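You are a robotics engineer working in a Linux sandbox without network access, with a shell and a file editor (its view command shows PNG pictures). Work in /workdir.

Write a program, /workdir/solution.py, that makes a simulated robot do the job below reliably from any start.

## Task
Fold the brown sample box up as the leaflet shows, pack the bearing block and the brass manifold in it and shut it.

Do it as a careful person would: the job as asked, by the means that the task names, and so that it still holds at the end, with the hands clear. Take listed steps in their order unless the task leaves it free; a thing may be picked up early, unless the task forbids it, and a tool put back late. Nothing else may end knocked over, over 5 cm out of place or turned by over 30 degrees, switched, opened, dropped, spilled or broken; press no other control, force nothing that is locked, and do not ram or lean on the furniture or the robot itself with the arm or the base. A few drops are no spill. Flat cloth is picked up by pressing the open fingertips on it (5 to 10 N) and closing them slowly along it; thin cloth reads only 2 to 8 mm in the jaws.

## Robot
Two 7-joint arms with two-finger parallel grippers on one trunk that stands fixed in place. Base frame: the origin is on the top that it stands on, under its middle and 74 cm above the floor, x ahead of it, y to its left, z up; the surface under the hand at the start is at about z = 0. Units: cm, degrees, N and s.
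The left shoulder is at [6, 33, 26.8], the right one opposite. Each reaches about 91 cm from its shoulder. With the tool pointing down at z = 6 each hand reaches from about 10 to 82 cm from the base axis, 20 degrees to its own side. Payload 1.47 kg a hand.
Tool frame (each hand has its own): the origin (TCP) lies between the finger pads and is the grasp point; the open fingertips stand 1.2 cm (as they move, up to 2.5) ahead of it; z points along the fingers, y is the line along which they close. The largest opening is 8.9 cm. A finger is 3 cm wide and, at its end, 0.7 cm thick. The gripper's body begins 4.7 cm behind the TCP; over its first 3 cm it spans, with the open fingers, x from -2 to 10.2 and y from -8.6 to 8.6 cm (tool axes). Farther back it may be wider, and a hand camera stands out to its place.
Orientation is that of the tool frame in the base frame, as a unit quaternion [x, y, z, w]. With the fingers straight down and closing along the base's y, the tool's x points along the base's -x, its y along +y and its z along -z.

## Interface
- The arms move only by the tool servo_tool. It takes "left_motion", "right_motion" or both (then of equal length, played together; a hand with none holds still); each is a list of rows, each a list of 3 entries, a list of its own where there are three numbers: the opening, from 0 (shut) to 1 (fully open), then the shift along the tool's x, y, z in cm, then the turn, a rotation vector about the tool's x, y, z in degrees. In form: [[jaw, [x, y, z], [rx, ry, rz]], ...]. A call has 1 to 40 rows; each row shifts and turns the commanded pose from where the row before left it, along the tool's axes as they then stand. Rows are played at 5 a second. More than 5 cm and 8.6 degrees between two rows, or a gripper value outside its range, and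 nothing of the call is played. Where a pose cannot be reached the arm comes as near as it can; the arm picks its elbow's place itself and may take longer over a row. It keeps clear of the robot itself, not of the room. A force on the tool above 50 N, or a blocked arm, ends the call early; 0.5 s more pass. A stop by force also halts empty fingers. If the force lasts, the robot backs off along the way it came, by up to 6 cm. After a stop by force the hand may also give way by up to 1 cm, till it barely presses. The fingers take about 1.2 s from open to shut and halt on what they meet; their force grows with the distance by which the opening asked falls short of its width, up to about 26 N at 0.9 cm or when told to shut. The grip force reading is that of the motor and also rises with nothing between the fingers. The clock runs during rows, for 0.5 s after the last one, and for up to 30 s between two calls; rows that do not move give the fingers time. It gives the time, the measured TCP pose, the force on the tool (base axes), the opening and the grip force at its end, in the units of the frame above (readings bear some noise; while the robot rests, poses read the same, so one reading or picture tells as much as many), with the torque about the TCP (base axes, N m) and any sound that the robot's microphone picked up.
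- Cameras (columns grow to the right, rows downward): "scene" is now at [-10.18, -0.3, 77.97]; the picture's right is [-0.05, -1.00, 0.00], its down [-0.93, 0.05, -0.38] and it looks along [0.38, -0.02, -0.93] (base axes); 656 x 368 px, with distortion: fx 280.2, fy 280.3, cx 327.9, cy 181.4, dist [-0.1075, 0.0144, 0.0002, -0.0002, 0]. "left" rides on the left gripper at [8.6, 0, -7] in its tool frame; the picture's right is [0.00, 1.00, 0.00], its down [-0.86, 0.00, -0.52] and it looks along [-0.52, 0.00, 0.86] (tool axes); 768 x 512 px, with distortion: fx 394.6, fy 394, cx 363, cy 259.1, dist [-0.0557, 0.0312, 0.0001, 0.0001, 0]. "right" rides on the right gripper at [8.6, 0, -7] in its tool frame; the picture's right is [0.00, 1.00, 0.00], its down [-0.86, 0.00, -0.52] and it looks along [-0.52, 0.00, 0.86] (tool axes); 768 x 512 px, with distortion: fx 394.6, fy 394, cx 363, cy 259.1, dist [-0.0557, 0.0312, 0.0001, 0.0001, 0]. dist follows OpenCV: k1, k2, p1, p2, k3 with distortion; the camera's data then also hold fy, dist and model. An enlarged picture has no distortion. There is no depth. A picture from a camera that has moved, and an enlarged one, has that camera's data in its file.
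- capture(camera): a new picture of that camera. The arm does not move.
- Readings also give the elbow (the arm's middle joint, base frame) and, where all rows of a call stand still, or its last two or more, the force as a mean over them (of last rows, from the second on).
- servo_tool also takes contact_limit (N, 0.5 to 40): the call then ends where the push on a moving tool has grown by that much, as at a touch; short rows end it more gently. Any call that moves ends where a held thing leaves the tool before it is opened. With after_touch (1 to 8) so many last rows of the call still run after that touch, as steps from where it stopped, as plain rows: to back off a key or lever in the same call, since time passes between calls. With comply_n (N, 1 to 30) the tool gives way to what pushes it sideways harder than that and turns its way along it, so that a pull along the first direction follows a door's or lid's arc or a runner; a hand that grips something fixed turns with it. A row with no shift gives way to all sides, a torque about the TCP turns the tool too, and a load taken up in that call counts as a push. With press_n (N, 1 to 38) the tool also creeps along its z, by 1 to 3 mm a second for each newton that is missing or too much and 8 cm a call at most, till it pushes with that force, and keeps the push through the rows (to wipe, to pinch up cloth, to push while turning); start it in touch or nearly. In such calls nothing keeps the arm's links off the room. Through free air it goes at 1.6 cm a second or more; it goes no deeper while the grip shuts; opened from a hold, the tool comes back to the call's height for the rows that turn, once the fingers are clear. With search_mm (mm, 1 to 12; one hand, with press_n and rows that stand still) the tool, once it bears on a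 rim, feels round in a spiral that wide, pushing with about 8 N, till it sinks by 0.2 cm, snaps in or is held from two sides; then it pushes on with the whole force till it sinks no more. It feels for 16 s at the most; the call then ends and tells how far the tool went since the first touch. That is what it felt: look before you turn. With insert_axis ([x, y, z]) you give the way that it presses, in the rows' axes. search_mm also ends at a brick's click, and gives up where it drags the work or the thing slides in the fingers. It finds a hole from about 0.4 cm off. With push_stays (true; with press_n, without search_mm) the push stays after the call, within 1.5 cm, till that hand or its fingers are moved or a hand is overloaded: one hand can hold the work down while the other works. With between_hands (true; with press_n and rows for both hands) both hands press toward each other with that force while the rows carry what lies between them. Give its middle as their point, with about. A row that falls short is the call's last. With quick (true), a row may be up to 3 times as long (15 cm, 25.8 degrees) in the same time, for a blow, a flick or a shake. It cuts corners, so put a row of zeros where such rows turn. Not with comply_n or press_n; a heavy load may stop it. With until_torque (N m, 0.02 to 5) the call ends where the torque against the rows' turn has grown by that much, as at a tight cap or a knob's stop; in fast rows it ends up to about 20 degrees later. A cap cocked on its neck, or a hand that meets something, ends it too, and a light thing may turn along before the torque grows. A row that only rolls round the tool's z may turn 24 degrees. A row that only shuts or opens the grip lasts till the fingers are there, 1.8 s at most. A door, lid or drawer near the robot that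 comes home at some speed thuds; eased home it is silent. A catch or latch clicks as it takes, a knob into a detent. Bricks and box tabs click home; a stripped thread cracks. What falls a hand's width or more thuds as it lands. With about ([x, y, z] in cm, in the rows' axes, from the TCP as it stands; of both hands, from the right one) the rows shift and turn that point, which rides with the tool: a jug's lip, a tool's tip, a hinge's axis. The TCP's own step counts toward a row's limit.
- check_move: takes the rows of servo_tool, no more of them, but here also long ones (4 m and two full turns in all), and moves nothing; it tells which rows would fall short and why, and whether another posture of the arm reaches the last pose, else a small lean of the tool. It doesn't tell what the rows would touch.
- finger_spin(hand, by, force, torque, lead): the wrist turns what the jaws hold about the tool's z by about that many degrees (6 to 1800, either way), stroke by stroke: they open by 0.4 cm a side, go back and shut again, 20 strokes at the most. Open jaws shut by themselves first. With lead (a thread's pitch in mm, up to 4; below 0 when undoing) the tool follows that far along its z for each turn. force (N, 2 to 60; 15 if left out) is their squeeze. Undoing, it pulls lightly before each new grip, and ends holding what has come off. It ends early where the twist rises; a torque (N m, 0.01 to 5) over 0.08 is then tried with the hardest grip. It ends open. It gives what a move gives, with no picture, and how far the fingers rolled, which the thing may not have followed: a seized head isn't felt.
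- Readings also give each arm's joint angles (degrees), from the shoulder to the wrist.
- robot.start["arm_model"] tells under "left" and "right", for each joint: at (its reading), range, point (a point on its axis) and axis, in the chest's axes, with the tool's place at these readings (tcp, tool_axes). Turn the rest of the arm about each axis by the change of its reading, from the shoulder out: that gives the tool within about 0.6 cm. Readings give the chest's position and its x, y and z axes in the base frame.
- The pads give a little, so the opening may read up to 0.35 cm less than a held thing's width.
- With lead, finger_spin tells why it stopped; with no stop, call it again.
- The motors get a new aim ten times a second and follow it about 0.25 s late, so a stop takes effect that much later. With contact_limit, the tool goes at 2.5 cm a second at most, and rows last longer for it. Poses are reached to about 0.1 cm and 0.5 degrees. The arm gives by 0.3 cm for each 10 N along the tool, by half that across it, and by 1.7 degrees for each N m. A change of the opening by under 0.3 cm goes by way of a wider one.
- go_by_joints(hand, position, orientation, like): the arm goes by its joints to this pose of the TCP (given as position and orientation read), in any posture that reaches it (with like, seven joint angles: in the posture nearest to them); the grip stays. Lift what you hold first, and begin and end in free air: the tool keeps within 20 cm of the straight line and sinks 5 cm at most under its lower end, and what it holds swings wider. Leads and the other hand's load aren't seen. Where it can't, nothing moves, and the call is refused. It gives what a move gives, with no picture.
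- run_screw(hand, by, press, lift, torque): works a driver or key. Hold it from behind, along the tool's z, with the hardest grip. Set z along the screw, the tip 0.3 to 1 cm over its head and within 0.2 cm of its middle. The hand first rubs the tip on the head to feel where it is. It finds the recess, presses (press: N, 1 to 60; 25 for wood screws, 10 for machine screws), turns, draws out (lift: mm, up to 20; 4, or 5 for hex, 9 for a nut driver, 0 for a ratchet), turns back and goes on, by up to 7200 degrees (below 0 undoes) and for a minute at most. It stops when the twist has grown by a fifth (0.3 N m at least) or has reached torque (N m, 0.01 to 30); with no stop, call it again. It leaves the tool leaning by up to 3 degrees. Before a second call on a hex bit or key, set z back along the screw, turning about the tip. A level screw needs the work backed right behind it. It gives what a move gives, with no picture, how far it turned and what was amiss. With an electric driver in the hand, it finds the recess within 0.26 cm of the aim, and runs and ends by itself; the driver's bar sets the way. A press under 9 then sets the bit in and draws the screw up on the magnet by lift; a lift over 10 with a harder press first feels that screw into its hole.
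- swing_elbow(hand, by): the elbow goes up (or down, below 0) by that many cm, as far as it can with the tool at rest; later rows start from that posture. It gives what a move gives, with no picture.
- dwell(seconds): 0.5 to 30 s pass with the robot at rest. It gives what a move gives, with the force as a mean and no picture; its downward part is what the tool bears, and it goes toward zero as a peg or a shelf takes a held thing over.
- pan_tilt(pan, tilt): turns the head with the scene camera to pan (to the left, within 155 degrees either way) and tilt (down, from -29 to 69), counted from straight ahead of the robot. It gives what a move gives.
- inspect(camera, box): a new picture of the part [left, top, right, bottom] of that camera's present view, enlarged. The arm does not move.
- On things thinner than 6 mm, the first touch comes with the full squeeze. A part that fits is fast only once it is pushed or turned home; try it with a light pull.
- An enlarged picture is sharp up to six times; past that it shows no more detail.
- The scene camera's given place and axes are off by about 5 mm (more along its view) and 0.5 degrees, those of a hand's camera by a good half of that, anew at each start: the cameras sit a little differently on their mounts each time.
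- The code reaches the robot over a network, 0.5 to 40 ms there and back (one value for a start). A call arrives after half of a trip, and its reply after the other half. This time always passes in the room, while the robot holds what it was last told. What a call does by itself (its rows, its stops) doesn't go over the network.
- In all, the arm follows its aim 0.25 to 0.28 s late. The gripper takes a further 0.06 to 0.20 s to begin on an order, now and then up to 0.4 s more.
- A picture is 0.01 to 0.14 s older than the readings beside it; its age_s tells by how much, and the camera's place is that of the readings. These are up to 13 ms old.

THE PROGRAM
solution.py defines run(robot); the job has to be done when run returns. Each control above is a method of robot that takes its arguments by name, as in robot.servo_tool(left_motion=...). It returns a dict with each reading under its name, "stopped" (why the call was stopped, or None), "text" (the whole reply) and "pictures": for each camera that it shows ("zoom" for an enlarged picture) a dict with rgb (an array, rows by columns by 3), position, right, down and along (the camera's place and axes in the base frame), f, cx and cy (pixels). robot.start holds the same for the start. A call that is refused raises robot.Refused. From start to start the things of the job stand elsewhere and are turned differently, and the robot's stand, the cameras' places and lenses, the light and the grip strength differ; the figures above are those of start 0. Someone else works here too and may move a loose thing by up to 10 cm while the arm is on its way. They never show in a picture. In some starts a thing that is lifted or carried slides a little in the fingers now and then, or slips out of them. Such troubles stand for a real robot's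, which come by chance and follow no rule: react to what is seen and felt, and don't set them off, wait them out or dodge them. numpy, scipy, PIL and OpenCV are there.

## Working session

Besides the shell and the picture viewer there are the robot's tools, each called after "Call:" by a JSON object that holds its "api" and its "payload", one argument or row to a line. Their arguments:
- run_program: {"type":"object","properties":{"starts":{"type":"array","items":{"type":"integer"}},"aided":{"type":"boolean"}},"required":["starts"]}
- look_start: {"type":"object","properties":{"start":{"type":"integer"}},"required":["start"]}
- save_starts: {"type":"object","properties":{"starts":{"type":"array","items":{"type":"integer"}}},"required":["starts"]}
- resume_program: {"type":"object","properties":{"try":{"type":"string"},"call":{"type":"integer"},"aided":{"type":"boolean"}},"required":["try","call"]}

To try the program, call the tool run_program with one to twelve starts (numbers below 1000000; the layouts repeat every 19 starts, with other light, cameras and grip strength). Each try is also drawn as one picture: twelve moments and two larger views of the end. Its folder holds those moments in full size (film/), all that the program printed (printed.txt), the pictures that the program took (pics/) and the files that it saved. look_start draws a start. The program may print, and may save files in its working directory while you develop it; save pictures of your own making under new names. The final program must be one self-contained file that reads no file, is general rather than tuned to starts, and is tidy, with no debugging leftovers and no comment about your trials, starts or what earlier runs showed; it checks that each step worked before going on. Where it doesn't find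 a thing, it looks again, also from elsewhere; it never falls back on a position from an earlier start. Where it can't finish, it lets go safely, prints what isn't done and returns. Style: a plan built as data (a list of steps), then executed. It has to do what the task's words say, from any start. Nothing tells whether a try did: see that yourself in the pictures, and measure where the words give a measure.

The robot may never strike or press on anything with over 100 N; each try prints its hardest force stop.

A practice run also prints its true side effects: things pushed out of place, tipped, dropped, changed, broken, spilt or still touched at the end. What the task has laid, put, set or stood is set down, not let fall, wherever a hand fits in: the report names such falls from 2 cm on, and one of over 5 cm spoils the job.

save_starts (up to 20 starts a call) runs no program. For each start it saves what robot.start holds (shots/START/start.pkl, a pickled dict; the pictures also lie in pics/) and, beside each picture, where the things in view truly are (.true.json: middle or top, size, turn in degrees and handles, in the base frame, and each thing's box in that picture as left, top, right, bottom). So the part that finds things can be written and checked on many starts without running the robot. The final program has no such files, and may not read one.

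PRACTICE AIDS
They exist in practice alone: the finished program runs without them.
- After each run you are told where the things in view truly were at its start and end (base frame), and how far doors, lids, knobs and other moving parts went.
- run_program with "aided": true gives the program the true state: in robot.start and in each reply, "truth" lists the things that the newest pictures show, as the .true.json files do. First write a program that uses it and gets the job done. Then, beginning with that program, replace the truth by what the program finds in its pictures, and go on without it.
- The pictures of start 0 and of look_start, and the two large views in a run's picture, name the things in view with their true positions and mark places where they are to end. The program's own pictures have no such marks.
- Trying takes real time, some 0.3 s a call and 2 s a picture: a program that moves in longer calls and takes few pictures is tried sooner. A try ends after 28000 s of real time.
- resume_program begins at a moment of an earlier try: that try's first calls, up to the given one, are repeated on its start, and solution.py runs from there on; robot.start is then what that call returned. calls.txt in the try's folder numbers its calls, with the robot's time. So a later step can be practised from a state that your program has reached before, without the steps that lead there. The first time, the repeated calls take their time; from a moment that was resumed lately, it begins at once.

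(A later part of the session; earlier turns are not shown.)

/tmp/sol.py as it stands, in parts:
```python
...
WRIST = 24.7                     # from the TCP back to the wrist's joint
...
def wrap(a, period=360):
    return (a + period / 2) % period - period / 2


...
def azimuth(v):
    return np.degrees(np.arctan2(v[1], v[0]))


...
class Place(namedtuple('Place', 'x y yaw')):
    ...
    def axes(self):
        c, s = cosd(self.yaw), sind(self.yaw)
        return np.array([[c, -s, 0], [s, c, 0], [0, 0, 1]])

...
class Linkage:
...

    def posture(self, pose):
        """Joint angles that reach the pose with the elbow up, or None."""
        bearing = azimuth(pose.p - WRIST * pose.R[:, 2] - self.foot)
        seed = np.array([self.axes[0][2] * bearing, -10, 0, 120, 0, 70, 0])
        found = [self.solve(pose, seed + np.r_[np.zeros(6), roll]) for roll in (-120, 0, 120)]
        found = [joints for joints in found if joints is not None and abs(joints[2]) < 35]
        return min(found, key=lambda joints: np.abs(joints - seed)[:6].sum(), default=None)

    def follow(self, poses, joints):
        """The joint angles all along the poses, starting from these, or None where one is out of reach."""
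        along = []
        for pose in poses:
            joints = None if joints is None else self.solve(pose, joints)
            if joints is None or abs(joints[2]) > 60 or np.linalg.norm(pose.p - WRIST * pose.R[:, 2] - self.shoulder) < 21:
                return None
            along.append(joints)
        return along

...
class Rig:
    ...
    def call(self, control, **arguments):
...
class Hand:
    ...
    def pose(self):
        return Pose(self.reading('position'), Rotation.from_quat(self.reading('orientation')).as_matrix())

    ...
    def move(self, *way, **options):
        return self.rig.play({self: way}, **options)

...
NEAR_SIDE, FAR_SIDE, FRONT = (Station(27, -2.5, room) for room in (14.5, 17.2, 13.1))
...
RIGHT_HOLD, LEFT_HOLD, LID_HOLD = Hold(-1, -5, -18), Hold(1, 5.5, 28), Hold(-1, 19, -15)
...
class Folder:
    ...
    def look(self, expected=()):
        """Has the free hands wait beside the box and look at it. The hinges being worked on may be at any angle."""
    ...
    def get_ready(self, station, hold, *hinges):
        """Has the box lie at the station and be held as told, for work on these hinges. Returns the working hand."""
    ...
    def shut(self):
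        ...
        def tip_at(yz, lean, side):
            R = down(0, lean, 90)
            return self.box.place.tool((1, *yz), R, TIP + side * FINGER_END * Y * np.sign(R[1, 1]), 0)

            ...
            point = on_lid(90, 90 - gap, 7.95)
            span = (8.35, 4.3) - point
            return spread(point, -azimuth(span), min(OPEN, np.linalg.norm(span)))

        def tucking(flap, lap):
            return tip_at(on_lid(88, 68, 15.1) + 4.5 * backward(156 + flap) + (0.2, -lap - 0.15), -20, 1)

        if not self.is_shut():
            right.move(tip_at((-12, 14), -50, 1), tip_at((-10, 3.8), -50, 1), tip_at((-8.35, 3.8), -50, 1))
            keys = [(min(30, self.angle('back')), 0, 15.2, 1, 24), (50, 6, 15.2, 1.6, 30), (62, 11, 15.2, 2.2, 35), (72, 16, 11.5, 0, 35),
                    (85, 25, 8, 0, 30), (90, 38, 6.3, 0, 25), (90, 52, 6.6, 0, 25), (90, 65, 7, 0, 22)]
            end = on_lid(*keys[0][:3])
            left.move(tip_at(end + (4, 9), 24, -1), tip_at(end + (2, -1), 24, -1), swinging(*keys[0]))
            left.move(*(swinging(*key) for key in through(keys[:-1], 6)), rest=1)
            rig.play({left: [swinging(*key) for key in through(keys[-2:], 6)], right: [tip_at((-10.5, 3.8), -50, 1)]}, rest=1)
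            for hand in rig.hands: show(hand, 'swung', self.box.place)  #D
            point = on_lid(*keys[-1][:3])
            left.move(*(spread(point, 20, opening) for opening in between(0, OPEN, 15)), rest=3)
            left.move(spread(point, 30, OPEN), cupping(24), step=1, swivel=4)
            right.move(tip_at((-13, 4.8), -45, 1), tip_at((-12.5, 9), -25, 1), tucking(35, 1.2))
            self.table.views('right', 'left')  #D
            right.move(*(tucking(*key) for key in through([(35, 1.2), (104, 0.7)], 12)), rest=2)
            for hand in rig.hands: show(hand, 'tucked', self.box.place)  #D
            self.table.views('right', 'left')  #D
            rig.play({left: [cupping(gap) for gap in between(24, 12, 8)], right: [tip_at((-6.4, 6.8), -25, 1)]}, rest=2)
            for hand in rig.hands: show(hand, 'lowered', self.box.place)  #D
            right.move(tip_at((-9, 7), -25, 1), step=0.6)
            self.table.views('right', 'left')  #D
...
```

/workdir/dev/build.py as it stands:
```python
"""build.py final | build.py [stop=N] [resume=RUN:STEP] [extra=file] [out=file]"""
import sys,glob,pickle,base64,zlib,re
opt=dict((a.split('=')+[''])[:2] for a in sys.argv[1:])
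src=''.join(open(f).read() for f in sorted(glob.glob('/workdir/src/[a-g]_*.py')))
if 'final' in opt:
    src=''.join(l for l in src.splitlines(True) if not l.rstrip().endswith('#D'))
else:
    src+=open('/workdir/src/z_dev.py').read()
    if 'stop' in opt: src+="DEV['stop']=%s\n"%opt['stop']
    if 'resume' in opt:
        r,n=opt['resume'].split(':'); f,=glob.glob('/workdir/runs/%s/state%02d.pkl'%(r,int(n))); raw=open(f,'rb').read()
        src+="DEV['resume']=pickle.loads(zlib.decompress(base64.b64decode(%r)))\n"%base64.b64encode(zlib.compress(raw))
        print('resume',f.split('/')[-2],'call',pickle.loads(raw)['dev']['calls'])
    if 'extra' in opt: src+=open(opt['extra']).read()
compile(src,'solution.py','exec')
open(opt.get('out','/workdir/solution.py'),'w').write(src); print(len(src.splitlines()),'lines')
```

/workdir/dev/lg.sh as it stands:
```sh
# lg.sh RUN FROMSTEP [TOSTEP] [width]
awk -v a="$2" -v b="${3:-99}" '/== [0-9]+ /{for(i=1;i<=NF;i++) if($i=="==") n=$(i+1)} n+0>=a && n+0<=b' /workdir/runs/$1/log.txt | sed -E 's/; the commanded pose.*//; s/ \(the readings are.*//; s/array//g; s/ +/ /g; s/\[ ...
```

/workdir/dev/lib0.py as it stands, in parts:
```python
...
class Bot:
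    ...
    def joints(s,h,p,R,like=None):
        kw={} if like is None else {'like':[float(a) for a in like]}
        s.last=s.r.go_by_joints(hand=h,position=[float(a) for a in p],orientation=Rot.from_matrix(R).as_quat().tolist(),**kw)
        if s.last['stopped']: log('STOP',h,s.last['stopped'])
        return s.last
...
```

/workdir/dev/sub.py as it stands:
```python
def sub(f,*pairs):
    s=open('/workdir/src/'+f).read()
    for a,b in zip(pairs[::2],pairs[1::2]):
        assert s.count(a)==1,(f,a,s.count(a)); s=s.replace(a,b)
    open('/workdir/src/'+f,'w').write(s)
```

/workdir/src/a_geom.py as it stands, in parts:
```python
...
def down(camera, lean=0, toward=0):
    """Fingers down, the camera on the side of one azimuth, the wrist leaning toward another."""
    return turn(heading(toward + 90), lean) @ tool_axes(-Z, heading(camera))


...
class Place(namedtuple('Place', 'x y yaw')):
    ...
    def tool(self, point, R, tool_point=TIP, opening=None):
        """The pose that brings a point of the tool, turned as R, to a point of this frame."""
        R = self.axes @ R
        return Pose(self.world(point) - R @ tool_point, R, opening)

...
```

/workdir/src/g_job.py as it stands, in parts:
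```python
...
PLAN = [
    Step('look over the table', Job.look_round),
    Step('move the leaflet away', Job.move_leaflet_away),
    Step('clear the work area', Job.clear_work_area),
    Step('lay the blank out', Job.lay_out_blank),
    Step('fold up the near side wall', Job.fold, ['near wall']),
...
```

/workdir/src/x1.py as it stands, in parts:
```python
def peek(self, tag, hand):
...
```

```bash
cd /workdir; cat > /tmp/ed.py <<'E'
exec(open('dev/sub.py').read())
sub('c_arm.py','''    def posture(self, pose):
        """Joint angles that reach the pose with the elbow up, or None."""
        bearing = azimuth(pose.p - WRIST * pose.R[:, 2] - self.foot)
        seed = np.array([self.axes[0][2] * bearing, -10, 0, 120, 0, 70, 0])
''','''    def bearing(self, pose):
        """The angle of the first joint at which the arm faces its wrist."""
        return self.axes[0][2] * azimuth(pose.p - WRIST * pose.R[:, 2] - self.foot)

    def posture(self, pose):
        """Joint angles that reach the pose with the elbow up, or None."""
        seed = np.array([self.bearing(pose), -10, 0, 120, 0, 70, 0])
''','''        """The joint angles all along the poses, starting from these, or None where one is out of reach."""
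''','''        """The joint angles all along the poses, starting from these, or None where the arm would have to twist or cramp."""
''','''            if joints is None or abs(joints[2]) > 60 or np.linalg.norm(pose.p - WRIST * pose.R[:, 2] - self.shoulder) < 21:
                return None
''','''            if joints is None or np.linalg.norm(pose.p - WRIST * pose.R[:, 2] - self.shoulder) < 21:
                return None
            if abs(joints[2]) > 60 or abs(wrap(joints[0] - self.bearing(pose))) > 60 or abs(joints[6]) > 170:
                return None
''')
sub('f_fold.py','''            right.move(tip_at((-12, 14), -50, 1), tip_at((-10, 3.8), -50, 1), tip_at((-8.35, 3.8), -50, 1))
''','''            right.move(tip_at((-12, 14), -42, 1), tip_at((-10, 4.3), -42, 1), tip_at((-8.35, 4.3), -42, 1))
''','''right: [tip_at((-10.5, 3.8), -50, 1)]}''','''right: [tip_at((-10.5, 4.3), -42, 1)]}''','''right.move(tip_at((-13, 4.8), -45, 1),''','''right.move(tip_at((-12.5, 5), -38, 1),''')
E
python /tmp/ed.py; python dev/build.py out=/tmp/sol.py; (python dev/dry.py 6 -v > /tmp/d6.txt &  python dev/dry.py 7 -v > /tmp/d7.txt; wait); cat /tmp/d6.txt /tmp/d7.txt; nproc
```

```text
1808 lines
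--- layout 6
The box is folded, packed and shut.
sim 837 s, cpu 26 s
   3 lay the blank out l-q4 0.6
   4 fold up the near side wall l-post -0.2[[-13,0,19]] l-q7 0.3[[-9,1,6]]
   5 fold up the far side wall l-leaflet 0.6 hands 0.7
   7 fold in the far front ear r-rail 0.3[[13,-11,3]]
   9 fold in the near front ear r-q4 0.6
   10 fold in the near back ear l-post 0.1[[-13,11,10]]
   11 straighten the near side wall l-q7 1.0
   12 fold up the front wall r-q4 0.6
   15 fold the back wall l-q4 0.6
   16 fold the far wing hands -0.4[[10,24,3]]
   17 fold the near wing l-q7 0.3[[-12,24,6]] hands 0.3[[-5,24,5]]
   18 fold the flap hands -0.5[[0,27,6]]
   21 pack the manifold l-bearing block 0.8
   22 shut the box r-rail 1.0 r-q4 0.6
   23 push the box aside r-q4 0.7
   UNREACHED (4, 'left', [14.0, -3.0, 15.0], [70.0, -22.0, 6.0, 151.0, -4.0, 50.0, 168.0])
   UNREACHED (4, 'left', [14.0, -3.0, 10.0], [60.0, -14.0, 20.0, 146.0, -1.0, 46.0, 171.0])
   UNREACHED (4, 'left', [14.0, -3.0, 6.0], [60.0, -14.0, 20.0, 146.0, -1.0, 46.0, 171.0])
   unreached in steps [4, 9, 17, 21, 22, 23]
--- layout 7
The box is folded, packed and shut.
sim 846 s, cpu 22 s
   3 lay the blank out l-q4 0.6
   4 fold up the near side wall l-post -0.2[[-13,0,19]] l-q7 0.3[[-9,2,6]]
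   5 fold up the far side wall l-leaflet 0.9 hands 0.7
   7 fold in the far front ear r-rail 0.0[[13,-11,3]]
   9 fold in the near front ear r-q4 0.6
   10 fold in the near back ear l-post 0.1[[-13,11,10]]
   11 straighten the near side wall l-q7 1.0
   12 fold up the front wall r-q4 0.6
   15 fold the back wall l-q4 0.6
   16 fold the far wing hands -0.4[[10,24,3]]
   17 fold the near wing l-q7 0.3[[-12,24,6]] hands 0.3[[-5,24,5]]
   18 fold the flap hands -0.5[[0,27,6]]
   21 pack the manifold l-bearing block 0.8
   22 shut the box r-rail 1.0 r-q4 0.6
   23 push the box aside r-q4 0.8
   UNREACHED (3, 'left', [26.0, 24.0, 2.0], [22.0, -19.0, 2.0, 178.0, 1.0, 21.0, 30.0])
   UNREACHED (3, 'left', [26.0, 24.0, 2.0], [9.0, -20.0, 22.0, 178.0, 20.0, 22.0, 20.0])
   UNREACHED (3, 'left', [26.0, 23.0, 2.0], [10.0, -21.0, 23.0, 178.0, 21.0, 23.0, 22.0])
   unreached in steps [3, 4, 9, 17, 21, 22]
2
```

```bash
cd /workdir; for r in 079_start27 079_start28 079_start36; do sh dev/lg.sh $r 12 13 150 | grep -v 'bear \|elbow\|<' | head -14; done
cat > src/x2.py <<'E'
exec_x1 = True
E
cat src/x1.py > src/x2.py; cat >> src/x2.py <<'E'
def curl(self):
    hand, R = self.get_ready(FRONT, LEFT_HOLD, 'front', 'inner'), down(0, 5, -90)
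    def tips(*points):
        return [self.box.place.tool((0, y, z), R, opening=0) for y, z in points]
    hand.move(*tips((-19, 13), (-19, 6.5), (-17, 6.5)))
    peek(self, 'start', hand)
    for pts in ([(-14, 7.8), (-10.5, 9.6), (-8.1, 10.1)], [(-6.4, 9.2)], [(-5.6, 8.1)], [(-5.9, 7)]):
        hand.move(*tips(*pts), step=0.5); peek(self, 'over', hand)
    for pts in ([(-6.2, 6.1)], [(-6.2, 4.9)], [(-6.2, 4.5)], [(-6.6, 6.1)], [(-6.6, 4.9)], [(-6.6, 4.5)], [(-7, 6.1)], [(-7, 4.9)], [(-7, 4.5)]):
        hand.move(*tips(*pts), step=0.3, rest=3); peek(self, 'press %s' % (pts[0],), hand)
    for pts in ((-5.4, 5.5), (-3.6, 5), (-3.3, 4.2), (-3.8, 3), (-4.8, 1.9)):
        hand.move(*tips(pts), step=0.4); peek(self, 'in %s' % (pts,), hand)
    self.rig.call('dwell', seconds=5)
    hand.move(*tips((-3.6, 2.8), (-3, 3.7), (-2.6, 4.7), (-2, 8), (-5, 13)), step=1.5)
    peek(self, 'rest', hand)
    self.look({'front': 52, 'strip': 57, 'inner': 30})
PLAN[13] = PLAN[13]._replace(action=curl)
E
python dev/build.py resume=079_start31:13 extra=src/x2.py stop=14
```

```text
 419 == 12 fold up the front wall call 239 real 782
 437 holds l tip [0.03 5.32 0.32] err [0.2 -0.4 0.62] F [-1 1 31] w 0.0 [153 -22 -122 165 -33 -13 60]
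 443 touch 0.04 r tip [3.38 0.03 0.2] err [0.25 0.03 0.03] F [9 2 3] w 4.22 [32 -16 -3 176 13 18 16]
 448 lifted r tip [1.71 -0.1 4.02] err [0.22 -0.1 0.12] F [11 0 6] w 4.2 [30 -26 1 174 10 31 22]
 453 [57r] s=2
 464 front r tip [-4.37 0. 9.57] err [-0.01 -0. -0.08] F [3 0 0] w 4.07 [40 -22 8 160 17 35 35]
 475 [58r] f=49 s=4
 475 == 13 roll the inner wall over the ears call 266 real 890
 488 creased r tip [0.15 -5.79 5.37] err [0.14 0.39 0.47] F [-1 2 8] w 0.0 [37 -15 11 162 13 29 37]
 490 creased r tip [0.16 -5.76 5.02] err [0.15 0.42 0.52] F [1 2 7] w 0.0 [38 -14 11 162 13 28 37]
 500 curled r tip [0.17 -4.53 2.12] err [0.16 0.26 0.22] F [0 2 4] w 0.0 [37 -6 13 160 13 21 38]
 506 [59r] f=52 i=30
 392 == 12 fold up the front wall call 237 real 760
 411 holds l tip [-0.09 5.4 0.32] err [0.28 -0.5 0.73] F [-2 0 28] w 0.0 [145 -24 -108 169 -2 -14 36]
 417 touch 0.04 r tip [3.3 0. 0.2] err [0.18 0. 0.03] F [6 1 3] w 4.11 [34 -15 -4 175 13 18 16]
 421 lifted r tip [1.58 -0.13 3.91] err [0.3 -0.11 0.01] F [13 -2 8] w 4.24 [32 -24 0 172 10 30 23]
 438 front r tip [-4.41 0. 9.63] err [-0.06 0. -0.02] F [1 0 2] w 3.99 [42 -20 7 159 16 35 35]
 448 [60r] f=47 s=4
 448 == 13 roll the inner wall over the ears call 265 real 871
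 461 creased r tip [0.16 -5.76 5.38] err [0.15 0.42 0.48] F [-2 1 9] w 0.0 [40 -13 9 160 12 29 38]
 463 creased r tip [0.18 -5.74 4.9] err [0.16 0.44 0.4] F [0 2 7] w 0.0 [40 -12 9 161 12 28 38]
 473 curled r tip [0.03 -4.5 2.12] err [0.02 0.28 0.22] F [1 3 4] w 0.0 [40 -5 11 160 12 21 39]
 479 [61r] f=52 i=30 s=56
 414 == 12 fold up the front wall call 239 real 812
 434 holds l tip [0.19 5.52 0.32] err [0.57 -0.3 0.7] F [0 0 30] w 0.01 [144 -26 -106 168 4 -12 29]
 440 touch 0.04 r tip [3.16 0. 0.44] err [0.05 0. 0.27] F [2 -1 6] w 4.06 [33 -17 -3 176 13 18 19]
 442 touch -0.19 r tip [3.24 0.12 0.18] err [0.1 0.12 0.24] F [10 0 11] w 4.25 [33 -16 -2 176 12 18 19]
 447 lifted r tip [1.83 -0.17 3.66] err [0.38 -0.16 -0.01] F [13 0 6] w 4.34 [32 -26 1 174 10 29 24]
 467 front r tip [-4.4 0.02 9.67] err [-0.05 0.01 0.02] F [1 0 2] w 4.01 [43 -21 7 160 15 35 38]
 478 [61r] f=46 s=6
 478 == 13 roll the inner wall over the ears call 272 real 921
 492 creased r tip [0.02 -5.69 5.49] err [0.01 0.48 0.59] F [0 2 10] w 0.02 [40 -15 10 162 12 29 40]
 493 creased r tip [0.03 -5.64 5.07] err [0.03 0.53 0.57] F [-3 4 9] w 0.02 [40 -14 10 162 13 28 40]
 503 curled r tip [0.04 -4.32 2.16] err [0.03 0.46 0.26] F [2 3 3] w 0.02 [40 -6 12 161 12 21 41]
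 510 [62r] f=52 i=30
resume 079_start31 call 306
1847 lines
```

Call:
{"api": "resume_program", "payload": {
  "try": "079_start31",
  "call": 306,
  "aided": true
}}

```text
start 31: the program ran to its end; ended at 569 s after 46 calls; force stops 2, the hardest at 50 N; side effects: sb box is still touched; picture: runs/080_start31/film.png
truly, at the start (base frame, cm): brown sample box middle [1.7, -17.7, 0.2], turned -4.0 degrees; bearing block middle [50.9, -42.0, 0.9], turned -179.0 degrees; brown sample box inside top [1.7, -17.5, 0.3], turned -4.0 degrees; brass manifold middle [33.9, 26.1, 0.9], turned -66.0 degrees; stapler arm middle [39.5, -40.9, 4.1], turned to -0.0 degrees (shut 0.0, open 9.0); stapler middle [39.5, -41.0, 1.6], turned 77.0 degrees; leaflet middle [39.3, -8.5, 13.3], turned -86.0 degrees; brown sample box right front ear middle [12.2, -29.3, 0.2], turned to -0.0 degrees (shut 90.0, open 0.0)
truly, at the end (base frame, cm): brown sample box middle [26.9, -2.6, 0.1], turned -3.0 degrees; brown sample box inside top [26.9, -2.5, 0.3], turned -3.0 degrees; brass manifold middle [48.3, 25.8, 0.9], turned -67.0 degrees; brown sample box back wall middle [27.3, 8.3, 0.2], turned to 0.4 degrees (shut 90.0, open 0.0); brown sample box left back ear middle [21.3, 5.7, 3.0], turned to 85.5 degrees (shut 90.0, open 0.0); brown sample box right back ear middle [33.2, 5.1, 3.2], turned to 85.9 degrees (shut 90.0, open 0.0); brown sample box left side middle [18.1, -2.2, 2.9], turned to 87.0 degrees (shut 90.0, open 0.0); brown sample box right side middle [35.8, -3.0, 2.9], turned to 84.5 degrees (shut 90.0, open 0.0); brown sample box lid middle [27.8, 18.7, 0.2], turned to -0.4 degrees (shut 90.0, open 0.0); brown sample box left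 front ear middle [20.6, -10.4, 3.1], turned to 85.7 degrees (shut 90.0, open 0.0); brown sample box right front ear middle [32.5, -10.9, 3.2], turned to 85.5 degrees (shut 90.0, open 0.0); brown sample box front wall middle [26.4, -12.5, 2.3], turned to 51.3 degrees (shut 90.0, open 0.0); brown sample box inner wall middle [26.4, -12.7, 6.9], turned to 81.5 degrees (shut 90.0, open 0.0); brown sample box left lid wing middle [17.5, 19.5, 0.2], turned to 0.3 degrees (shut 90.0, open 0.0); brown sample box right lid wing middle [38.1, 18.6, 0.2], turned to 0.7 degrees (shut 90.0, open 0.0); brown sample box wall top middle [26.3, -14.4, 4.7], turned to 1.0 degrees (shut 90.0, open 0.0)
truly, parts that move: stapler arm turns from 0 (shut) to 9 (open) degrees: -0 at the start, -0 to -0 on the way, -0 at the end; brown sample box right front ear turns from 90 (shut) to 0 (open) degrees: -0 at the start, -16 to 146.8 on the way, 85.5 at the end; brown sample box right lid wing turns from 90 (shut) to 0 (open) degrees: 0 at the start, 0 to 1 on the way, 0.7 at the end; brown sample box lid flap turns from 90 (shut) to 0 (open) degrees: 0 at the start, 0 to 0.1 on the way, 0.1 at the end; brown sample box right back ear turns from 90 (shut) to 0 (open) degrees: 0 at the start, -16 to 147.6 on the way, 85.9 at the end; brown sample box lid turns from 90 (shut) to 0 (open) degrees: 0 at the start, -0.4 to 0.1 on the way, -0.4 at the end; brown sample box right side turns from 90 (shut) to 0 (open) degrees: -0 at the start, -0.1 to 142 on the way, 84.5 at the end; brown sample box back wall turns from 90 (shut) to 0 (open) degrees: -0 at the start, -0.1 to 0.4 on the way, 0.4 at the end
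```

```bash
cd /workdir; ls runs | tail -3; cat runs/080_start31/log.txt | cut -c1-220
```

```text
079_start36
079_start37
080_start31
  517 == 13 roll the inner wall over the ears  call 306  real 902
  518    bear l tip [27.09  3.19  0.31] err [ 0.54 -0.51  0.59] F [ 1  0 27] w 0.01 [ 144  -24 -110  167  -12  -11   39]
  520    bear l tip [27.09  3.19  0.31] err [ 0.51 -0.5   0.67] F [ 1  0 26] w 0.01 [ 144  -24 -110  167  -12  -11   39]
  521    bear l tip [27.09  3.2   0.3 ] err [ 0.48 -0.49  0.74] F [ 0  0 30] w 0.01 [ 144  -24 -110  167  -12  -11   39]
  525   start f=42 s=1(1) i=23 ears 86 86 walls 86.2 83.8 tip [-16.69   6.54] F [0. 1.] w 0.02 box [26.8, -2.5, 0.1] L [-0.  0. 31.]
  529   over f=80 s=5(5) i=30 ears 88 88 walls 85.6 83.3 tip [-7.93 10.26] F [-1.  1.] w 0.02 box [26.8, -2.5, 0.1] L [-1.  1. 30.]
  531   over f=86 s=9(9) i=39 ears 89 89 walls 85.6 83.3 tip [-6.2   9.23] F [-0.  2.] w 0.02 box [26.8, -2.5, 0.1] L [ 0.  1. 30.]
  532   over f=90 s=11(12) i=44 ears 90 91 walls 85.6 83.3 tip [-5.56  8.27] F [-0.  4.] w 0.02 box [26.8, -2.5, 0.1] L [ 0. -0. 29.]
  533   over f=90 s=13(13) i=58 ears 90 91 walls 85.6 83.3 tip [-5.54  7.23] F [1. 5.] w 0.02 box [26.8, -2.5, 0.1] L [ 0.  0. 30.]
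  535   press (-6.2, 6.1) f=85 s=13(13) i=86 ears 89 89 walls 85.6 83.3 tip [-5.95  6.27] F [1. 5.] w 0.02 box [26.8, -2.5, 0.1] L [ 0.  0. 30.]
  537   press (-6.2, 4.9) f=88 s=13(13) i=113 ears 89 89 walls 85.6 84.2 tip [-5.88  5.27] F [1. 7.] w 0.02 box [26.8, -2.5, 0.1] L [ 0.  0. 30.]
  538   press (-6.2, 4.5) f=89 s=13(12) i=117 ears 90 89 walls 85.6 84.5 tip [-5.79  5.14] F [ 2. 11.] w 0.02 box [26.8, -2.5, 0.1] L [ 0.  1. 30.]
  541   press (-6.6, 6.1) f=80 s=7(7) i=98 ears 88 88 walls 85.6 84.6 tip [-6.36  6.22] F [-1.  2.] w 0.02 box [26.8, -2.5, 0.1] L [-0.  0. 30.]
  543   press (-6.6, 4.9) f=84 s=8(8) i=115 ears 89 89 walls 87.4 87.3 tip [-6.13  5.34] F [ 2. 10.] w 0.02 box [26.8, -2.5, 0.1] L [ 0.  0. 30.]
  544   press (-6.6, 4.5) f=86 s=9(8) i=122 ears 89 89 walls 88.6 88.6 tip [-6.08  5.09] F [ 3. 12.] w 0.02 box [26.8, -2.5, 0.1] L [ 0.  0. 30.]
  547   press (-7, 6.1) f=74 s=6(6) i=102 ears 88 87 walls 87.2 84.9 tip [-6.88  6.18] F [-1.  2.] w 0.02 box [26.8, -2.5, 0.1] L [ 0.  0. 30.]
  549   press (-7, 4.9) f=77 s=7(7) i=114 ears 89 89 walls 89.2 89.2 tip [-6.55  5.47] F [ 2. 13.] w 0.02 box [26.8, -2.5, 0.1] L [ 0.  0. 30.]
  550   press (-7, 4.5) f=78 s=7(7) i=115 ears 89 89 walls 89.8 89.8 tip [-6.45  5.37] F [-1. 19.] w 0.02 box [26.8, -2.5, 0.1] L [ 0. -0. 30.]
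  552   in (-5.4, 5.5) f=77 s=6(6) i=108 ears 88 88 walls 87.8 86.2 tip [-5.21  5.59] F [-1.  2.] w 0.02 box [26.8, -2.5, 0.1] L [ 0.  1. 29.]
  554   in (-3.6, 5) f=82 s=7(6) i=109 ears 89 88 walls 87.6 85.2 tip [-3.5   4.96] F [-1.  2.] w 0.02 box [26.8, -2.5, 0.1] L [ 0. -0. 29.]
  555   in (-3.3, 4.2) f=81 s=6(6) i=110 ears 89 88 walls 87.5 86.4 tip [-3.09  4.32] F [0. 2.] w 0.02 box [26.8, -2.5, 0.1] L [ 0.  0. 30.]
  556   in (-3.8, 3) f=84 s=7(7) i=121 ears 89 89 walls 89.3 89.3 tip [-3.23  3.26] F [6. 4.] w 0.02 box [26.8, -2.5, 0.1] L [-0. -0. 29.]
  558   in (-4.8, 1.9) f=85 s=6(6) i=126 ears 89 89 walls 89.6 89.6 tip [-3.41  2.95] F [18. 13.] w 0.02 box [26.8, -2.6, 0.1] L [ 0. -3. 28.]
  566   rest f=51 s=1(1) i=82 ears 86 86 walls 87.0 84.5 tip [-4.92 13.04] F [1. 0.] w 0.02 box [26.9, -2.6, 0.1] L [ 0. -4. 28.]
  569   [70r] f=51 i=82
  569   <70> box (26.9 -2.8 -2.5) err -0.03 -0.20 0.5 nw=88 fw=85 fbe=88 ffe=88 nfe=88 nbe=88 f=49 s=57 i=21 sh 1.00
  569   <70> box (26.9 -2.8 -2.5) err -0.03 -0.20 0.5  sh 1.00
  569 PRINT The box is folded, packed and shut.
  569 END call 352 real 1030
```

```bash
cd /workdir; cat src/x1.py > src/x2.py; cat >> src/x2.py <<'E'
def curl(self):
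    hand, R = self.get_ready(FRONT, LEFT_HOLD, 'front', 'inner'), down(0, 5, -90)
    def tips(*points):
        return [self.box.place.tool((0, y, z), R, opening=0) for y, z in points]
    hand.move(*tips((-19, 13), (-19, 6.5), (-17, 6.5)))
    peek(self, 'start', hand)
    for pts in ([(-14, 7.6), (-10.5, 8.4), (-8.1, 8.5)], [(-6.6, 8.3)], [(-5.6, 7.8)], [(-5.0, 7.1)], [(-5.2, 6.6)]):
        hand.move(*tips(*pts), step=0.5); peek(self, 'over %s' % (pts[-1],), hand)
    for pts in ([(-6.2, 6.1)], [(-6.2, 4.9)], [(-6.2, 4.5)]):
        hand.move(*tips(*pts), step=0.3, rest=3); peek(self, 'press %s' % (pts[0],), hand)
    for pts in ((-5.4, 5.5), (-3.6, 5), (-3.3, 4.2), (-3.8, 3), (-4.8, 1.9)):
        hand.move(*tips(pts), step=0.4); peek(self, 'in %s' % (pts,), hand)
    self.rig.call('dwell', seconds=5)
    hand.move(*tips((-3.6, 2.8), (-3, 3.7), (-2.6, 4.7), (-2, 8), (-5, 13)), step=1.5)
    peek(self, 'rest', hand)
    self.look({'front': 52, 'strip': 57, 'inner': 30})
PLAN[13] = PLAN[13]._replace(action=curl)
E
python dev/build.py resume=079_start31:13 extra=src/x2.py stop=15
```

```text
resume 079_start31 call 306
1847 lines
```

Call:
{"api": "resume_program", "payload": {
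  "try": "079_start31",
  "call": 306,
  "aided": true
}}

```text
start 31: the program ran to its end; ended at 588 s after 62 calls; force stops 1, the hardest at 50 N; side effects: none; picture: runs/081_start31/film.png
truly, at the start (base frame, cm): brown sample box middle [1.7, -17.7, 0.2], turned -4.0 degrees; bearing block middle [50.9, -42.0, 0.9], turned -179.0 degrees; brown sample box inside top [1.7, -17.5, 0.3], turned -4.0 degrees; brass manifold middle [33.9, 26.1, 0.9], turned -66.0 degrees; stapler arm middle [39.5, -40.9, 4.1], turned to -0.0 degrees (shut 0.0, open 9.0); stapler middle [39.5, -41.0, 1.6], turned 77.0 degrees; leaflet middle [39.3, -8.5, 13.3], turned -86.0 degrees; brown sample box right front ear middle [12.2, -29.3, 0.2], turned to -0.0 degrees (shut 90.0, open 0.0)
truly, at the end (base frame, cm): brown sample box middle [26.8, -3.1, 0.2], turned -3.0 degrees; bearing block middle [50.9, -42.0, 0.9], turned -179.0 degrees; brown sample box inside top [26.8, -3.0, 0.3], turned -3.0 degrees; brown sample box inner wall middle [26.4, -12.3, 6.2], turned to 76.8 degrees (shut 90.0, open 0.0); brown sample box wall top middle [26.3, -14.7, 4.8], turned to 27.9 degrees (shut 90.0, open 0.0); brown sample box right front ear middle [32.4, -11.5, 3.2], turned to 85.5 degrees (shut 90.0, open 0.0); brown sample box front wall middle [26.3, -13.0, 2.3], turned to 51.8 degrees (shut 90.0, open 0.0); brown sample box left back ear middle [21.4, 5.2, 3.1], turned to 85.2 degrees (shut 90.0, open 0.0); brown sample box right back ear middle [33.2, 4.6, 3.2], turned to 85.7 degrees (shut 90.0, open 0.0); brown sample box left side middle [18.0, -2.7, 2.9], turned to 87.0 degrees (shut 90.0, open 0.0); brown sample box right side middle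 [35.7, -3.6, 2.9], turned to 84.5 degrees (shut 90.0, open 0.0); brown sample box back wall middle [27.4, 7.8, 0.2], turned to 0.0 degrees (shut 90.0, open 0.0); brown sample box lid middle [27.9, 18.2, 0.2], turned to -0.0 degrees (shut 90.0, open 0.0); brown sample box left lid wing middle [17.6, 19.0, 0.2], turned to 0.3 degrees (shut 90.0, open 0.0); brown sample box right lid wing middle [38.2, 18.0, 0.2], turned to 0.7 degrees (shut 90.0, open 0.0); brown sample box lid flap middle [28.4, 28.1, 0.2], turned to 0.1 degrees (shut 90.0, open 0.0)
truly, parts that move: stapler arm turns from 0 (shut) to 9 (open) degrees: -0 at the start, -0 to -0 on the way, -0 at the end; brown sample box right front ear turns from 90 (shut) to 0 (open) degrees: -0 at the start, -0 to 95 on the way, 85.5 at the end; brown sample box back wall turns from 90 (shut) to 0 (open) degrees: 0.4 at the start, 0 to 0.7 on the way, 0 at the end; brown sample box left back ear turns from 90 (shut) to 0 (open) degrees: 85.5 at the start, 85.2 to 85.5 on the way, 85.2 at the end; brown sample box right back ear turns from 90 (shut) to 0 (open) degrees: 85.9 at the start, 85.7 to 85.9 on the way, 85.7 at the end; brown sample box left side turns from 90 (shut) to 0 (open) degrees: 86.2 at the start, 85.4 to 88.7 on the way, 87 at the end; brown sample box right side turns from 90 (shut) to 0 (open) degrees: 83.8 at the start, 83.3 to 88.7 on the way, 84.5 at the end; brown sample box lid turns from 90 (shut) to 0 (open) degrees: -0.4 at the start, -0.5 to -0 on the way, -0 at the end
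```

```bash
cd /workdir; r=$(ls -d runs/* | tail -1); echo $r; cat $r/log.txt | grep -v bear | cut -c1-150
```

```text
runs/081_start31
  517 == 13 roll the inner wall over the ears  call 306  real 1
  525   start f=42 s=1(1) i=23 ears 86 86 walls 86.2 83.8 tip [-16.77   6.6 ] F [-0.  0.] w 0.01 box [26.8, -2.5, 0.1] L [-0. -1. 29.]
  529   over (-8.1, 8.5) f=86 s=5(4) i=28 ears 89 89 walls 85.7 83.4 tip [-8.07  8.56] F [-2. -0.] w 0.01 box [26.8, -2.5, 0.1] L [ 0.  0. 29.]
  531   over (-6.6, 8.3) f=90 s=10(9) i=36 ears 90 91 walls 85.7 83.4 tip [-6.51  8.22] F [-3.  1.] w 0.01 box [26.8, -2.5, 0.1] L [ 0. -0. 30.]
  532   over (-5.6, 7.8) f=91 s=15(14) i=45 ears 97 94 walls 85.5 83.3 tip [-5.64  7.86] F [-4.  2.] w 0.01 box [26.8, -2.5, 0.1] L [ 1.  0. 30.]
  533   over (-5.0, 7.1) f=91 s=21(21) i=53 ears 99 95 walls 85.4 83.3 tip [-4.99  7.21] F [-3.  2.] w 0.01 box [26.8, -2.5, 0.1] L [ 0.  1. 31.]
  534   over (-5.2, 6.6) f=90 s=22(21) i=60 ears 91 92 walls 85.4 83.3 tip [-4.93  6.82] F [0. 5.] w 0.01 box [26.8, -2.5, 0.1] L [ 0.  1. 30.]
  536   press (-6.2, 6.1) f=82 s=22(21) i=78 ears 88 88 walls 85.4 83.3 tip [-5.84  6.37] F [1. 5.] w 0.01 box [26.8, -2.5, 0.1] L [ 0.  0. 30.]
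  538   press (-6.2, 4.9) f=84 s=20(20) i=100 ears 89 89 walls 85.6 85.6 tip [-5.8   5.37] F [1. 8.] w 0.01 box [26.8, -2.5, 0.1] L [ 0.  0. 30.]
  539   press (-6.2, 4.5) f=86 s=20(20) i=110 ears 89 89 walls 87.0 87.0 tip [-5.74  4.97] F [3. 8.] w 0.01 box [26.8, -2.5, 0.1] L [ 0.  0. 30.]
  541   in (-5.4, 5.5) f=84 s=17(16) i=100 ears 89 89 walls 87.0 85.7 tip [-5.27  5.46] F [-1.  2.] w 0.01 box [26.8, -2.5, 0.1] L [ 0.  1. 30.]
  542   in (-3.6, 5) f=88 s=15(15) i=96 ears 89 89 walls 86.9 85.5 tip [-3.47  5.07] F [0. 2.] w 0.01 box [26.8, -2.5, 0.1] L [-0.  0. 31.]
  544   in (-3.3, 4.2) f=89 s=16(16) i=102 ears 90 90 walls 86.9 85.4 tip [-3.16  4.28] F [-1.  3.] w 0.01 box [26.8, -2.5, 0.1] L [ 0.  0. 29.]
  545   in (-3.8, 3) f=89 s=17(17) i=117 ears 90 89 walls 86.9 85.4 tip [-3.64  3.03] F [1. 3.] w 0.01 box [26.8, -2.5, 0.1] L [-0.  1. 30.]
  546   in (-4.8, 1.9) f=90 s=23(23) i=126 ears 90 90 walls 86.9 86.1 tip [-4.25  2.25] F [4. 6.] w 0.01 box [26.8, -2.5, 0.1] L [ 0.  0. 31.]
  554   rest f=52 s=12(11) i=75 ears 86 86 walls 86.9 84.5 tip [-5.03 13.03] F [-1. -0.] w 0.01 box [26.8, -2.5, 0.1] L [-0.  1. 31.]
  558   [70r] f=52 i=75 s=11
  558   <70> box (26.8 -2.7 -2.8) err 0.01 -0.16 0.2 nw=88 fw=85 fbe=88 ffe=88 nfe=88 nbe=88 f=50 s=57 i=20 sh 1.00
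  558   <70> box (26.8 -2.7 -2.8) err 0.01 -0.16 0.2  sh 1.00
  558 == 14 click the tabs home  call 342  real 99
  568   roll f=87 s=3(4) i=94 ears 89 89 walls 86.2 83.9 tip [-5.59  4.12] F [-6. 11.] w 5.51 box [26.8, -2.5, 0.1] L [-0.  1. 30.]
  570   roll f=85 s=7(7) i=106 ears 89 89 walls 86.2 83.9 tip [-5.78  2.95] F [-8.  9.] w 5.11 box [26.8, -2.5, 0.1] L [ 0.  1. 30.]
  573   roll f=86 s=9(8) i=115 ears 89 89 walls 86.2 85.4 tip [-5.88  2.14] F [-5. 10.] w 4.77 box [26.8, -2.5, 0.1] L [ 0.  1. 30.]
  574   roll f=88 s=10(11) i=124 ears 89 89 walls 87.0 86.9 tip [-6.1   1.27] F [3. 4.] w 4.16 box [26.8, -2.5, 0.1] L [-0.  1. 31.]
  576   roll f=90 s=19(19) i=132 ears 90 90 walls 88.0 87.9 tip [-6.65  0.63] F [6. 0.] w 3.04 box [26.8, -2.5, 0.1] L [ 0. -1. 30.]
  577   roll f=90 s=35(35) i=129 ears 90 90 walls 88.4 88.3 tip [-7.12  0.56] F [ 5. -0.] w 2.11 box [26.8, -2.5, 0.1] L [ 0. -0. 30.]
  579   roll f=90 s=53(53) i=123 ears 90 90 walls 88.7 88.6 tip [-7.6  0.6] F [ 0. -0.] w 1.2 box [26.8, -2.5, 0.2] L [ 0. -1. 30.]
  580   pinch f=90 s=58(58) i=121 ears 90 90 walls 88.7 88.7 tip [-7.71  0.63] F [2. 0.] w 0.89 box [26.8, -2.5, 0.2] L [ 0. -1. 30.]
  582   roll f=90 s=43(44) i=122 ears 90 90 walls 88.7 88.5 tip [-7.62  0.84] F [ 2. -3.] w 3.06 box [26.8, -2.5, 0.1] L [ 0. -1. 30.]
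  583    >> stopped in row 2 (left hand): the force on the tool passed its limit at 50 N (the readings are from after the stop); the commanded pose is
  583 TROUBLE stopped in row 2 (left hand): the force on the tool passed its limit at 50 N (the readings are from after the stop); the commanded pose 
  583     l tip [-0.04  5.86  0.47] err [0. 0. 0.] F [-1  0  3] w 0.0 [ 143  -25 -109  167  -12  -10   39]
  583     r tip [ 0.2  -7.57  2.39] err [0. 0. 0.] F [1 2 0] w 3.06 [ 41  -9   8 162   3  26  49]
  588 PRINT Not done: click the tabs home; fold the back wall; fold the far wing; fold the near wing; fold the f
  588 END call 368 real 171
```

```bash
cd /workdir; python - <<'E'
s=open('src/x2.py').read()
s=s.replace("([(-14, 7.6), (-10.5, 8.4), (-8.1, 8.5)], [(-6.6, 8.3)], [(-5.6, 7.8)], [(-5.0, 7.1)], [(-5.2, 6.6)])","([(-14, 7.3), (-9, 7.5)], [(-7.4, 7.35)], [(-6.8, 7.05)], [(-6.3, 6.5)])")
s=s.replace("([(-6.2, 6.1)], [(-6.2, 4.9)], [(-6.2, 4.5)])","([(-6.0, 5.8)], [(-6.0, 4.9)], [(-6.1, 4.5)])")
open('src/x2.py','w').write(s)
E
python dev/build.py resume=079_start31:13 extra=src/x2.py stop=14
```

```text
resume 079_start31 call 306
1847 lines
```

Call:
{"api": "resume_program", "payload": {
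  "try": "079_start31",
  "call": 306,
  "aided": true
}}

```text
start 31: the program ran to its end; ended at 549 s after 32 calls; force stops 1, the hardest at 54 N; side effects: none; picture: runs/082_start31/film.png
truly, at the start (base frame, cm): brown sample box middle [1.7, -17.7, 0.2], turned -4.0 degrees; bearing block middle [50.9, -42.0, 0.9], turned -179.0 degrees; brown sample box inside top [1.7, -17.5, 0.3], turned -4.0 degrees; brass manifold middle [33.9, 26.1, 0.9], turned -66.0 degrees; stapler arm middle [39.5, -40.9, 4.1], turned to -0.0 degrees (shut 0.0, open 9.0); stapler middle [39.5, -41.0, 1.6], turned 77.0 degrees; leaflet middle [39.3, -8.5, 13.3], turned -86.0 degrees; brown sample box right front ear middle [12.2, -29.3, 0.2], turned to -0.0 degrees (shut 90.0, open 0.0)
truly, at the end (base frame, cm): brown sample box middle [26.8, -2.4, 0.2], turned -3.0 degrees; bearing block middle [50.9, -42.0, 0.9], turned -179.0 degrees; brown sample box inside top [26.8, -2.3, 0.3], turned -3.0 degrees; brown sample box inner wall middle [26.3, -12.7, 7.5], turned to 38.8 degrees (shut 90.0, open 0.0); brown sample box right front ear middle [32.4, -10.8, 3.2], turned to 85.5 degrees (shut 90.0, open 0.0); brown sample box left front ear middle [20.6, -10.2, 3.1], turned to 85.7 degrees (shut 90.0, open 0.0); brown sample box front wall middle [26.4, -12.3, 2.3], turned to 52.3 degrees (shut 90.0, open 0.0); brown sample box left back ear middle [21.4, 5.9, 3.1], turned to 85.5 degrees (shut 90.0, open 0.0); brown sample box right back ear middle [33.2, 5.3, 3.2], turned to 85.9 degrees (shut 90.0, open 0.0); brown sample box right side middle [35.7, -2.9, 2.9], turned to 84.5 degrees (shut 90.0, open 0.0); brown sample box left side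 middle [18.0, -2.0, 2.9], turned to 87.0 degrees (shut 90.0, open 0.0); brown sample box back wall middle [27.3, 8.5, 0.2], turned to 0.1 degrees (shut 90.0, open 0.0); brown sample box lid middle [27.8, 18.9, 0.2], turned to -0.1 degrees (shut 90.0, open 0.0); brown sample box left lid wing middle [17.5, 19.7, 0.2], turned to 0.3 degrees (shut 90.0, open 0.0); brown sample box right lid wing middle [38.2, 18.7, 0.2], turned to 0.7 degrees (shut 90.0, open 0.0); brown sample box lid flap middle [28.3, 28.8, 0.2], turned to 0.1 degrees (shut 90.0, open 0.0)
truly, parts that move: stapler arm turns from 0 (shut) to 9 (open) degrees: -0 at the start, -0 to -0 on the way, -0 at the end; brown sample box right front ear turns from 90 (shut) to 0 (open) degrees: -0 at the start, -0 to 107.8 on the way, 85.5 at the end; brown sample box back wall turns from 90 (shut) to 0 (open) degrees: 0.4 at the start, 0.1 to 0.4 on the way, 0.1 at the end; brown sample box left back ear turns from 90 (shut) to 0 (open) degrees: 85.5 at the start, 85.5 to 85.5 on the way, 85.5 at the end; brown sample box right back ear turns from 90 (shut) to 0 (open) degrees: 85.9 at the start, 85.9 to 85.9 on the way, 85.9 at the end; brown sample box left side turns from 90 (shut) to 0 (open) degrees: 86.2 at the start, 84.5 to 87.6 on the way, 87 at the end; brown sample box right side turns from 90 (shut) to 0 (open) degrees: 83.8 at the start, 83 to 85.2 on the way, 84.5 at the end; brown sample box lid turns from 90 (shut) to 0 (open) degrees: -0.4 at the start, -0.4 to -0.1 on the way, -0.1 at the end
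```

```bash
cd /workdir; r=$(ls -d runs/* | tail -1); echo $r; cat $r/log.txt | grep -v bear | cut -c1-150
```

```text
runs/082_start31
  517 == 13 roll the inner wall over the ears  call 306  real 1
  525   start f=42 s=1(1) i=23 ears 86 86 walls 86.2 83.8 tip [-16.77   6.6 ] F [-0.  0.] w 0.01 box [26.8, -2.5, 0.1] L [-0. -1. 29.]
  529   over (-9, 7.5) f=85 s=3(4) i=26 ears 89 89 walls 85.7 83.4 tip [-8.97  7.57] F [-2. -0.] w 0.01 box [26.8, -2.5, 0.1] L [ 0.  0. 29.]
  530   over (-7.4, 7.35) f=91 s=9(10) i=34 ears 97 94 walls 85.5 83.3 tip [-7.42  7.32] F [-4.  2.] w 0.01 box [26.8, -2.5, 0.1] L [ 0.  0. 30.]
  531   over (-6.8, 7.05) f=92 s=15(14) i=41 ears 112 104 walls 85.2 83.1 tip [-6.96  7.1 ] F [-6.  2.] w 0.01 box [26.8, -2.5, 0.1] L [ 1.  1. 30.]
  532   over (-6.3, 6.5) f=92 s=30(30) i=43 ears 117 106 walls 84.8 83.0 tip [-6.34  6.67] F [-4.  4.] w 0.01 box [26.8, -2.5, 0.1] L [ 1.  0. 30.]
  534   press (-6.0, 5.8) f=92 s=50(50) i=42 ears 115 107 walls 84.6 83.1 tip [-5.86  6.12] F [-5.  9.] w 0.01 box [26.8, -2.5, 0.1] L [-0.  1. 30.]
  536   press (-6.0, 4.9) f=92 s=52(52) i=40 ears 114 107 walls 84.5 83.7 tip [-5.83  6.02] F [-10.  28.] w 0.01 box [26.8, -2.5, 0.1] L [ 0.  1. 30.]
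  537   press (-6.1, 4.5) f=92 s=56(56) i=37 ears 114 108 walls 84.8 84.3 tip [-5.81  5.98] F [-10.  35.] w 0.01 box [26.8, -2.5, 0.1] L [ 0.  1. 30.]
  539   in (-5.4, 5.5) f=92 s=57(57) i=36 ears 114 108 walls 85.0 84.6 tip [-5.18  5.96] F [-5. 12.] w 0.01 box [26.8, -2.4, 0.1] L [ 1.  0. 29.]
  540   in (-3.6, 5) f=92 s=53(52) i=44 ears 113 107 walls 85.4 84.7 tip [-3.41  5.64] F [-8. 16.] w 0.01 box [26.8, -2.4, 0.1] L [-1.  1. 31.]
  541   in (-3.3, 4.2) f=92 s=46(46) i=54 ears 112 106 walls 86.0 84.9 tip [-2.89  5.31] F [-7. 22.] w 0.01 box [26.8, -2.4, 0.1] L [ 0.  1. 31.]
  543   in (-3.8, 3) f=91 s=37(36) i=70 ears 110 104 walls 86.7 85.0 tip [-3.02  4.93] F [-8. 39.] w 0.01 box [26.8, -2.4, 0.1] L [ 0.  1. 30.]
  544    >> stopped in row 4 (right hand): the force on the tool passed its limit at 54 N (the readings are from after the stop); the commanded pose i
  544 TROUBLE stopped in row 4 (right hand): the force on the tool passed its limit at 54 N (the readings are from after the stop); the commanded pose
  544     l tip [0.01 5.8  0.45] err [0. 0. 0.] F [-2  2  5] w 0.0 [ 143  -24 -109  167  -12  -10   39]
  544     r tip [ 0.47 -3.11  4.72] err [0. 0. 0.] F [0 0 2] w 0.01 [ 39 -10  13 159  13  26  43]
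  549 PRINT Not done: roll the inner wall over the ears; click the tabs home; fold the back wall; fold the far w
  549 END call 338 real 81
```

```bash
cd /workdir; python - <<'E'
s=open('src/x2.py').read()
s=s.replace("([(-6.0, 5.8)], [(-6.0, 4.9)], [(-6.1, 4.5)])","([(-6.1, 6.0)], [(-6.9, 6.2)], [(-6.8, 5.5)], [(-6.5, 4.9)], [(-6.4, 4.5)])")
open('src/x2.py','w').write(s)
E
python dev/build.py resume=079_start31:13 extra=src/x2.py stop=15
```

```text
resume 079_start31 call 306
1847 lines
```

Call:
{"api": "resume_program", "payload": {
  "try": "079_start31",
  "call": 306,
  "aided": true
}}

```text
start 31: the program ran to its end; ended at 613 s after 78 calls; force stops 0; side effects: none; picture: runs/083_start31/film.png
truly, at the start (base frame, cm): brown sample box middle [1.7, -17.7, 0.2], turned -4.0 degrees; bearing block middle [50.9, -42.0, 0.9], turned -179.0 degrees; brown sample box inside top [1.7, -17.5, 0.3], turned -4.0 degrees; brass manifold middle [33.9, 26.1, 0.9], turned -66.0 degrees; stapler arm middle [39.5, -40.9, 4.1], turned to -0.0 degrees (shut 0.0, open 9.0); stapler middle [39.5, -41.0, 1.6], turned 77.0 degrees; leaflet middle [39.3, -8.5, 13.3], turned -86.0 degrees; brown sample box right front ear middle [12.2, -29.3, 0.2], turned to -0.0 degrees (shut 90.0, open 0.0)
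truly, at the end (base frame, cm): brown sample box middle [26.8, -2.4, 0.2], turned -3.0 degrees; brown sample box inside top [26.8, -2.2, 0.3], turned -3.0 degrees; brass manifold middle [48.3, 25.8, 0.9], turned -67.0 degrees; brown sample box left back ear middle [21.3, 5.9, 3.1], turned to 85.4 degrees (shut 90.0, open 0.0); brown sample box right back ear middle [33.2, 5.3, 3.2], turned to 85.8 degrees (shut 90.0, open 0.0); brown sample box back wall middle [27.3, 8.5, 0.2], turned to 0.2 degrees (shut 90.0, open 0.0); brown sample box lid middle [27.8, 18.9, 0.2], turned to -0.3 degrees (shut 90.0, open 0.0); brown sample box wall top middle [26.3, -14.0, 4.8], turned to 43.8 degrees (shut 90.0, open 0.0); brown sample box inner wall middle [26.4, -11.3, 5.9], turned to 68.2 degrees (shut 90.0, open 0.0); brown sample box left lid wing middle [17.5, 19.7, 0.2], turned to 0.3 degrees (shut 90.0, open 0.0); brown sample box right lid wing middle [38.1, 18.7, 0.2], turned to 0.7 degrees (shut 90.0, open 0.0); brown sample box left side middle [18.0, -2.0, 2.9], turned to 87.0 degrees (shut 90.0, open 0.0); brown sample box right side middle [35.7, -2.8, 2.9], turned to 84.5 degrees (shut 90.0, open 0.0); brown sample box front wall middle [26.3, -12.3, 2.3], turned to 51.4 degrees (shut 90.0, open 0.0); brown sample box right front ear middle [32.4, -10.7, 3.2], turned to 85.5 degrees (shut 90.0, open 0.0); brown sample box left front ear middle [20.6, -10.2, 3.1], turned to 85.7 degrees (shut 90.0, open 0.0)
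truly, parts that move: stapler arm turns from 0 (shut) to 9 (open) degrees: -0 at the start, -0 to -0 on the way, -0 at the end; brown sample box right front ear turns from 90 (shut) to 0 (open) degrees: -0 at the start, -0 to 107 on the way, 85.5 at the end; brown sample box back wall turns from 90 (shut) to 0 (open) degrees: 0.4 at the start, 0.2 to 1.1 on the way, 0.2 at the end; brown sample box left back ear turns from 90 (shut) to 0 (open) degrees: 85.5 at the start, 85.4 to 85.5 on the way, 85.4 at the end; brown sample box right back ear turns from 90 (shut) to 0 (open) degrees: 85.9 at the start, 85.8 to 85.9 on the way, 85.8 at the end; brown sample box left side turns from 90 (shut) to 0 (open) degrees: 86.2 at the start, 84.5 to 90.3 on the way, 87 at the end; brown sample box right side turns from 90 (shut) to 0 (open) degrees: 83.8 at the start, 83.1 to 90 on the way, 84.5 at the end; brown sample box lid turns from 90 (shut) to 0 (open) degrees: -0.4 at the start, -0.6 to -0.3 on the way, -0.3 at the end
```

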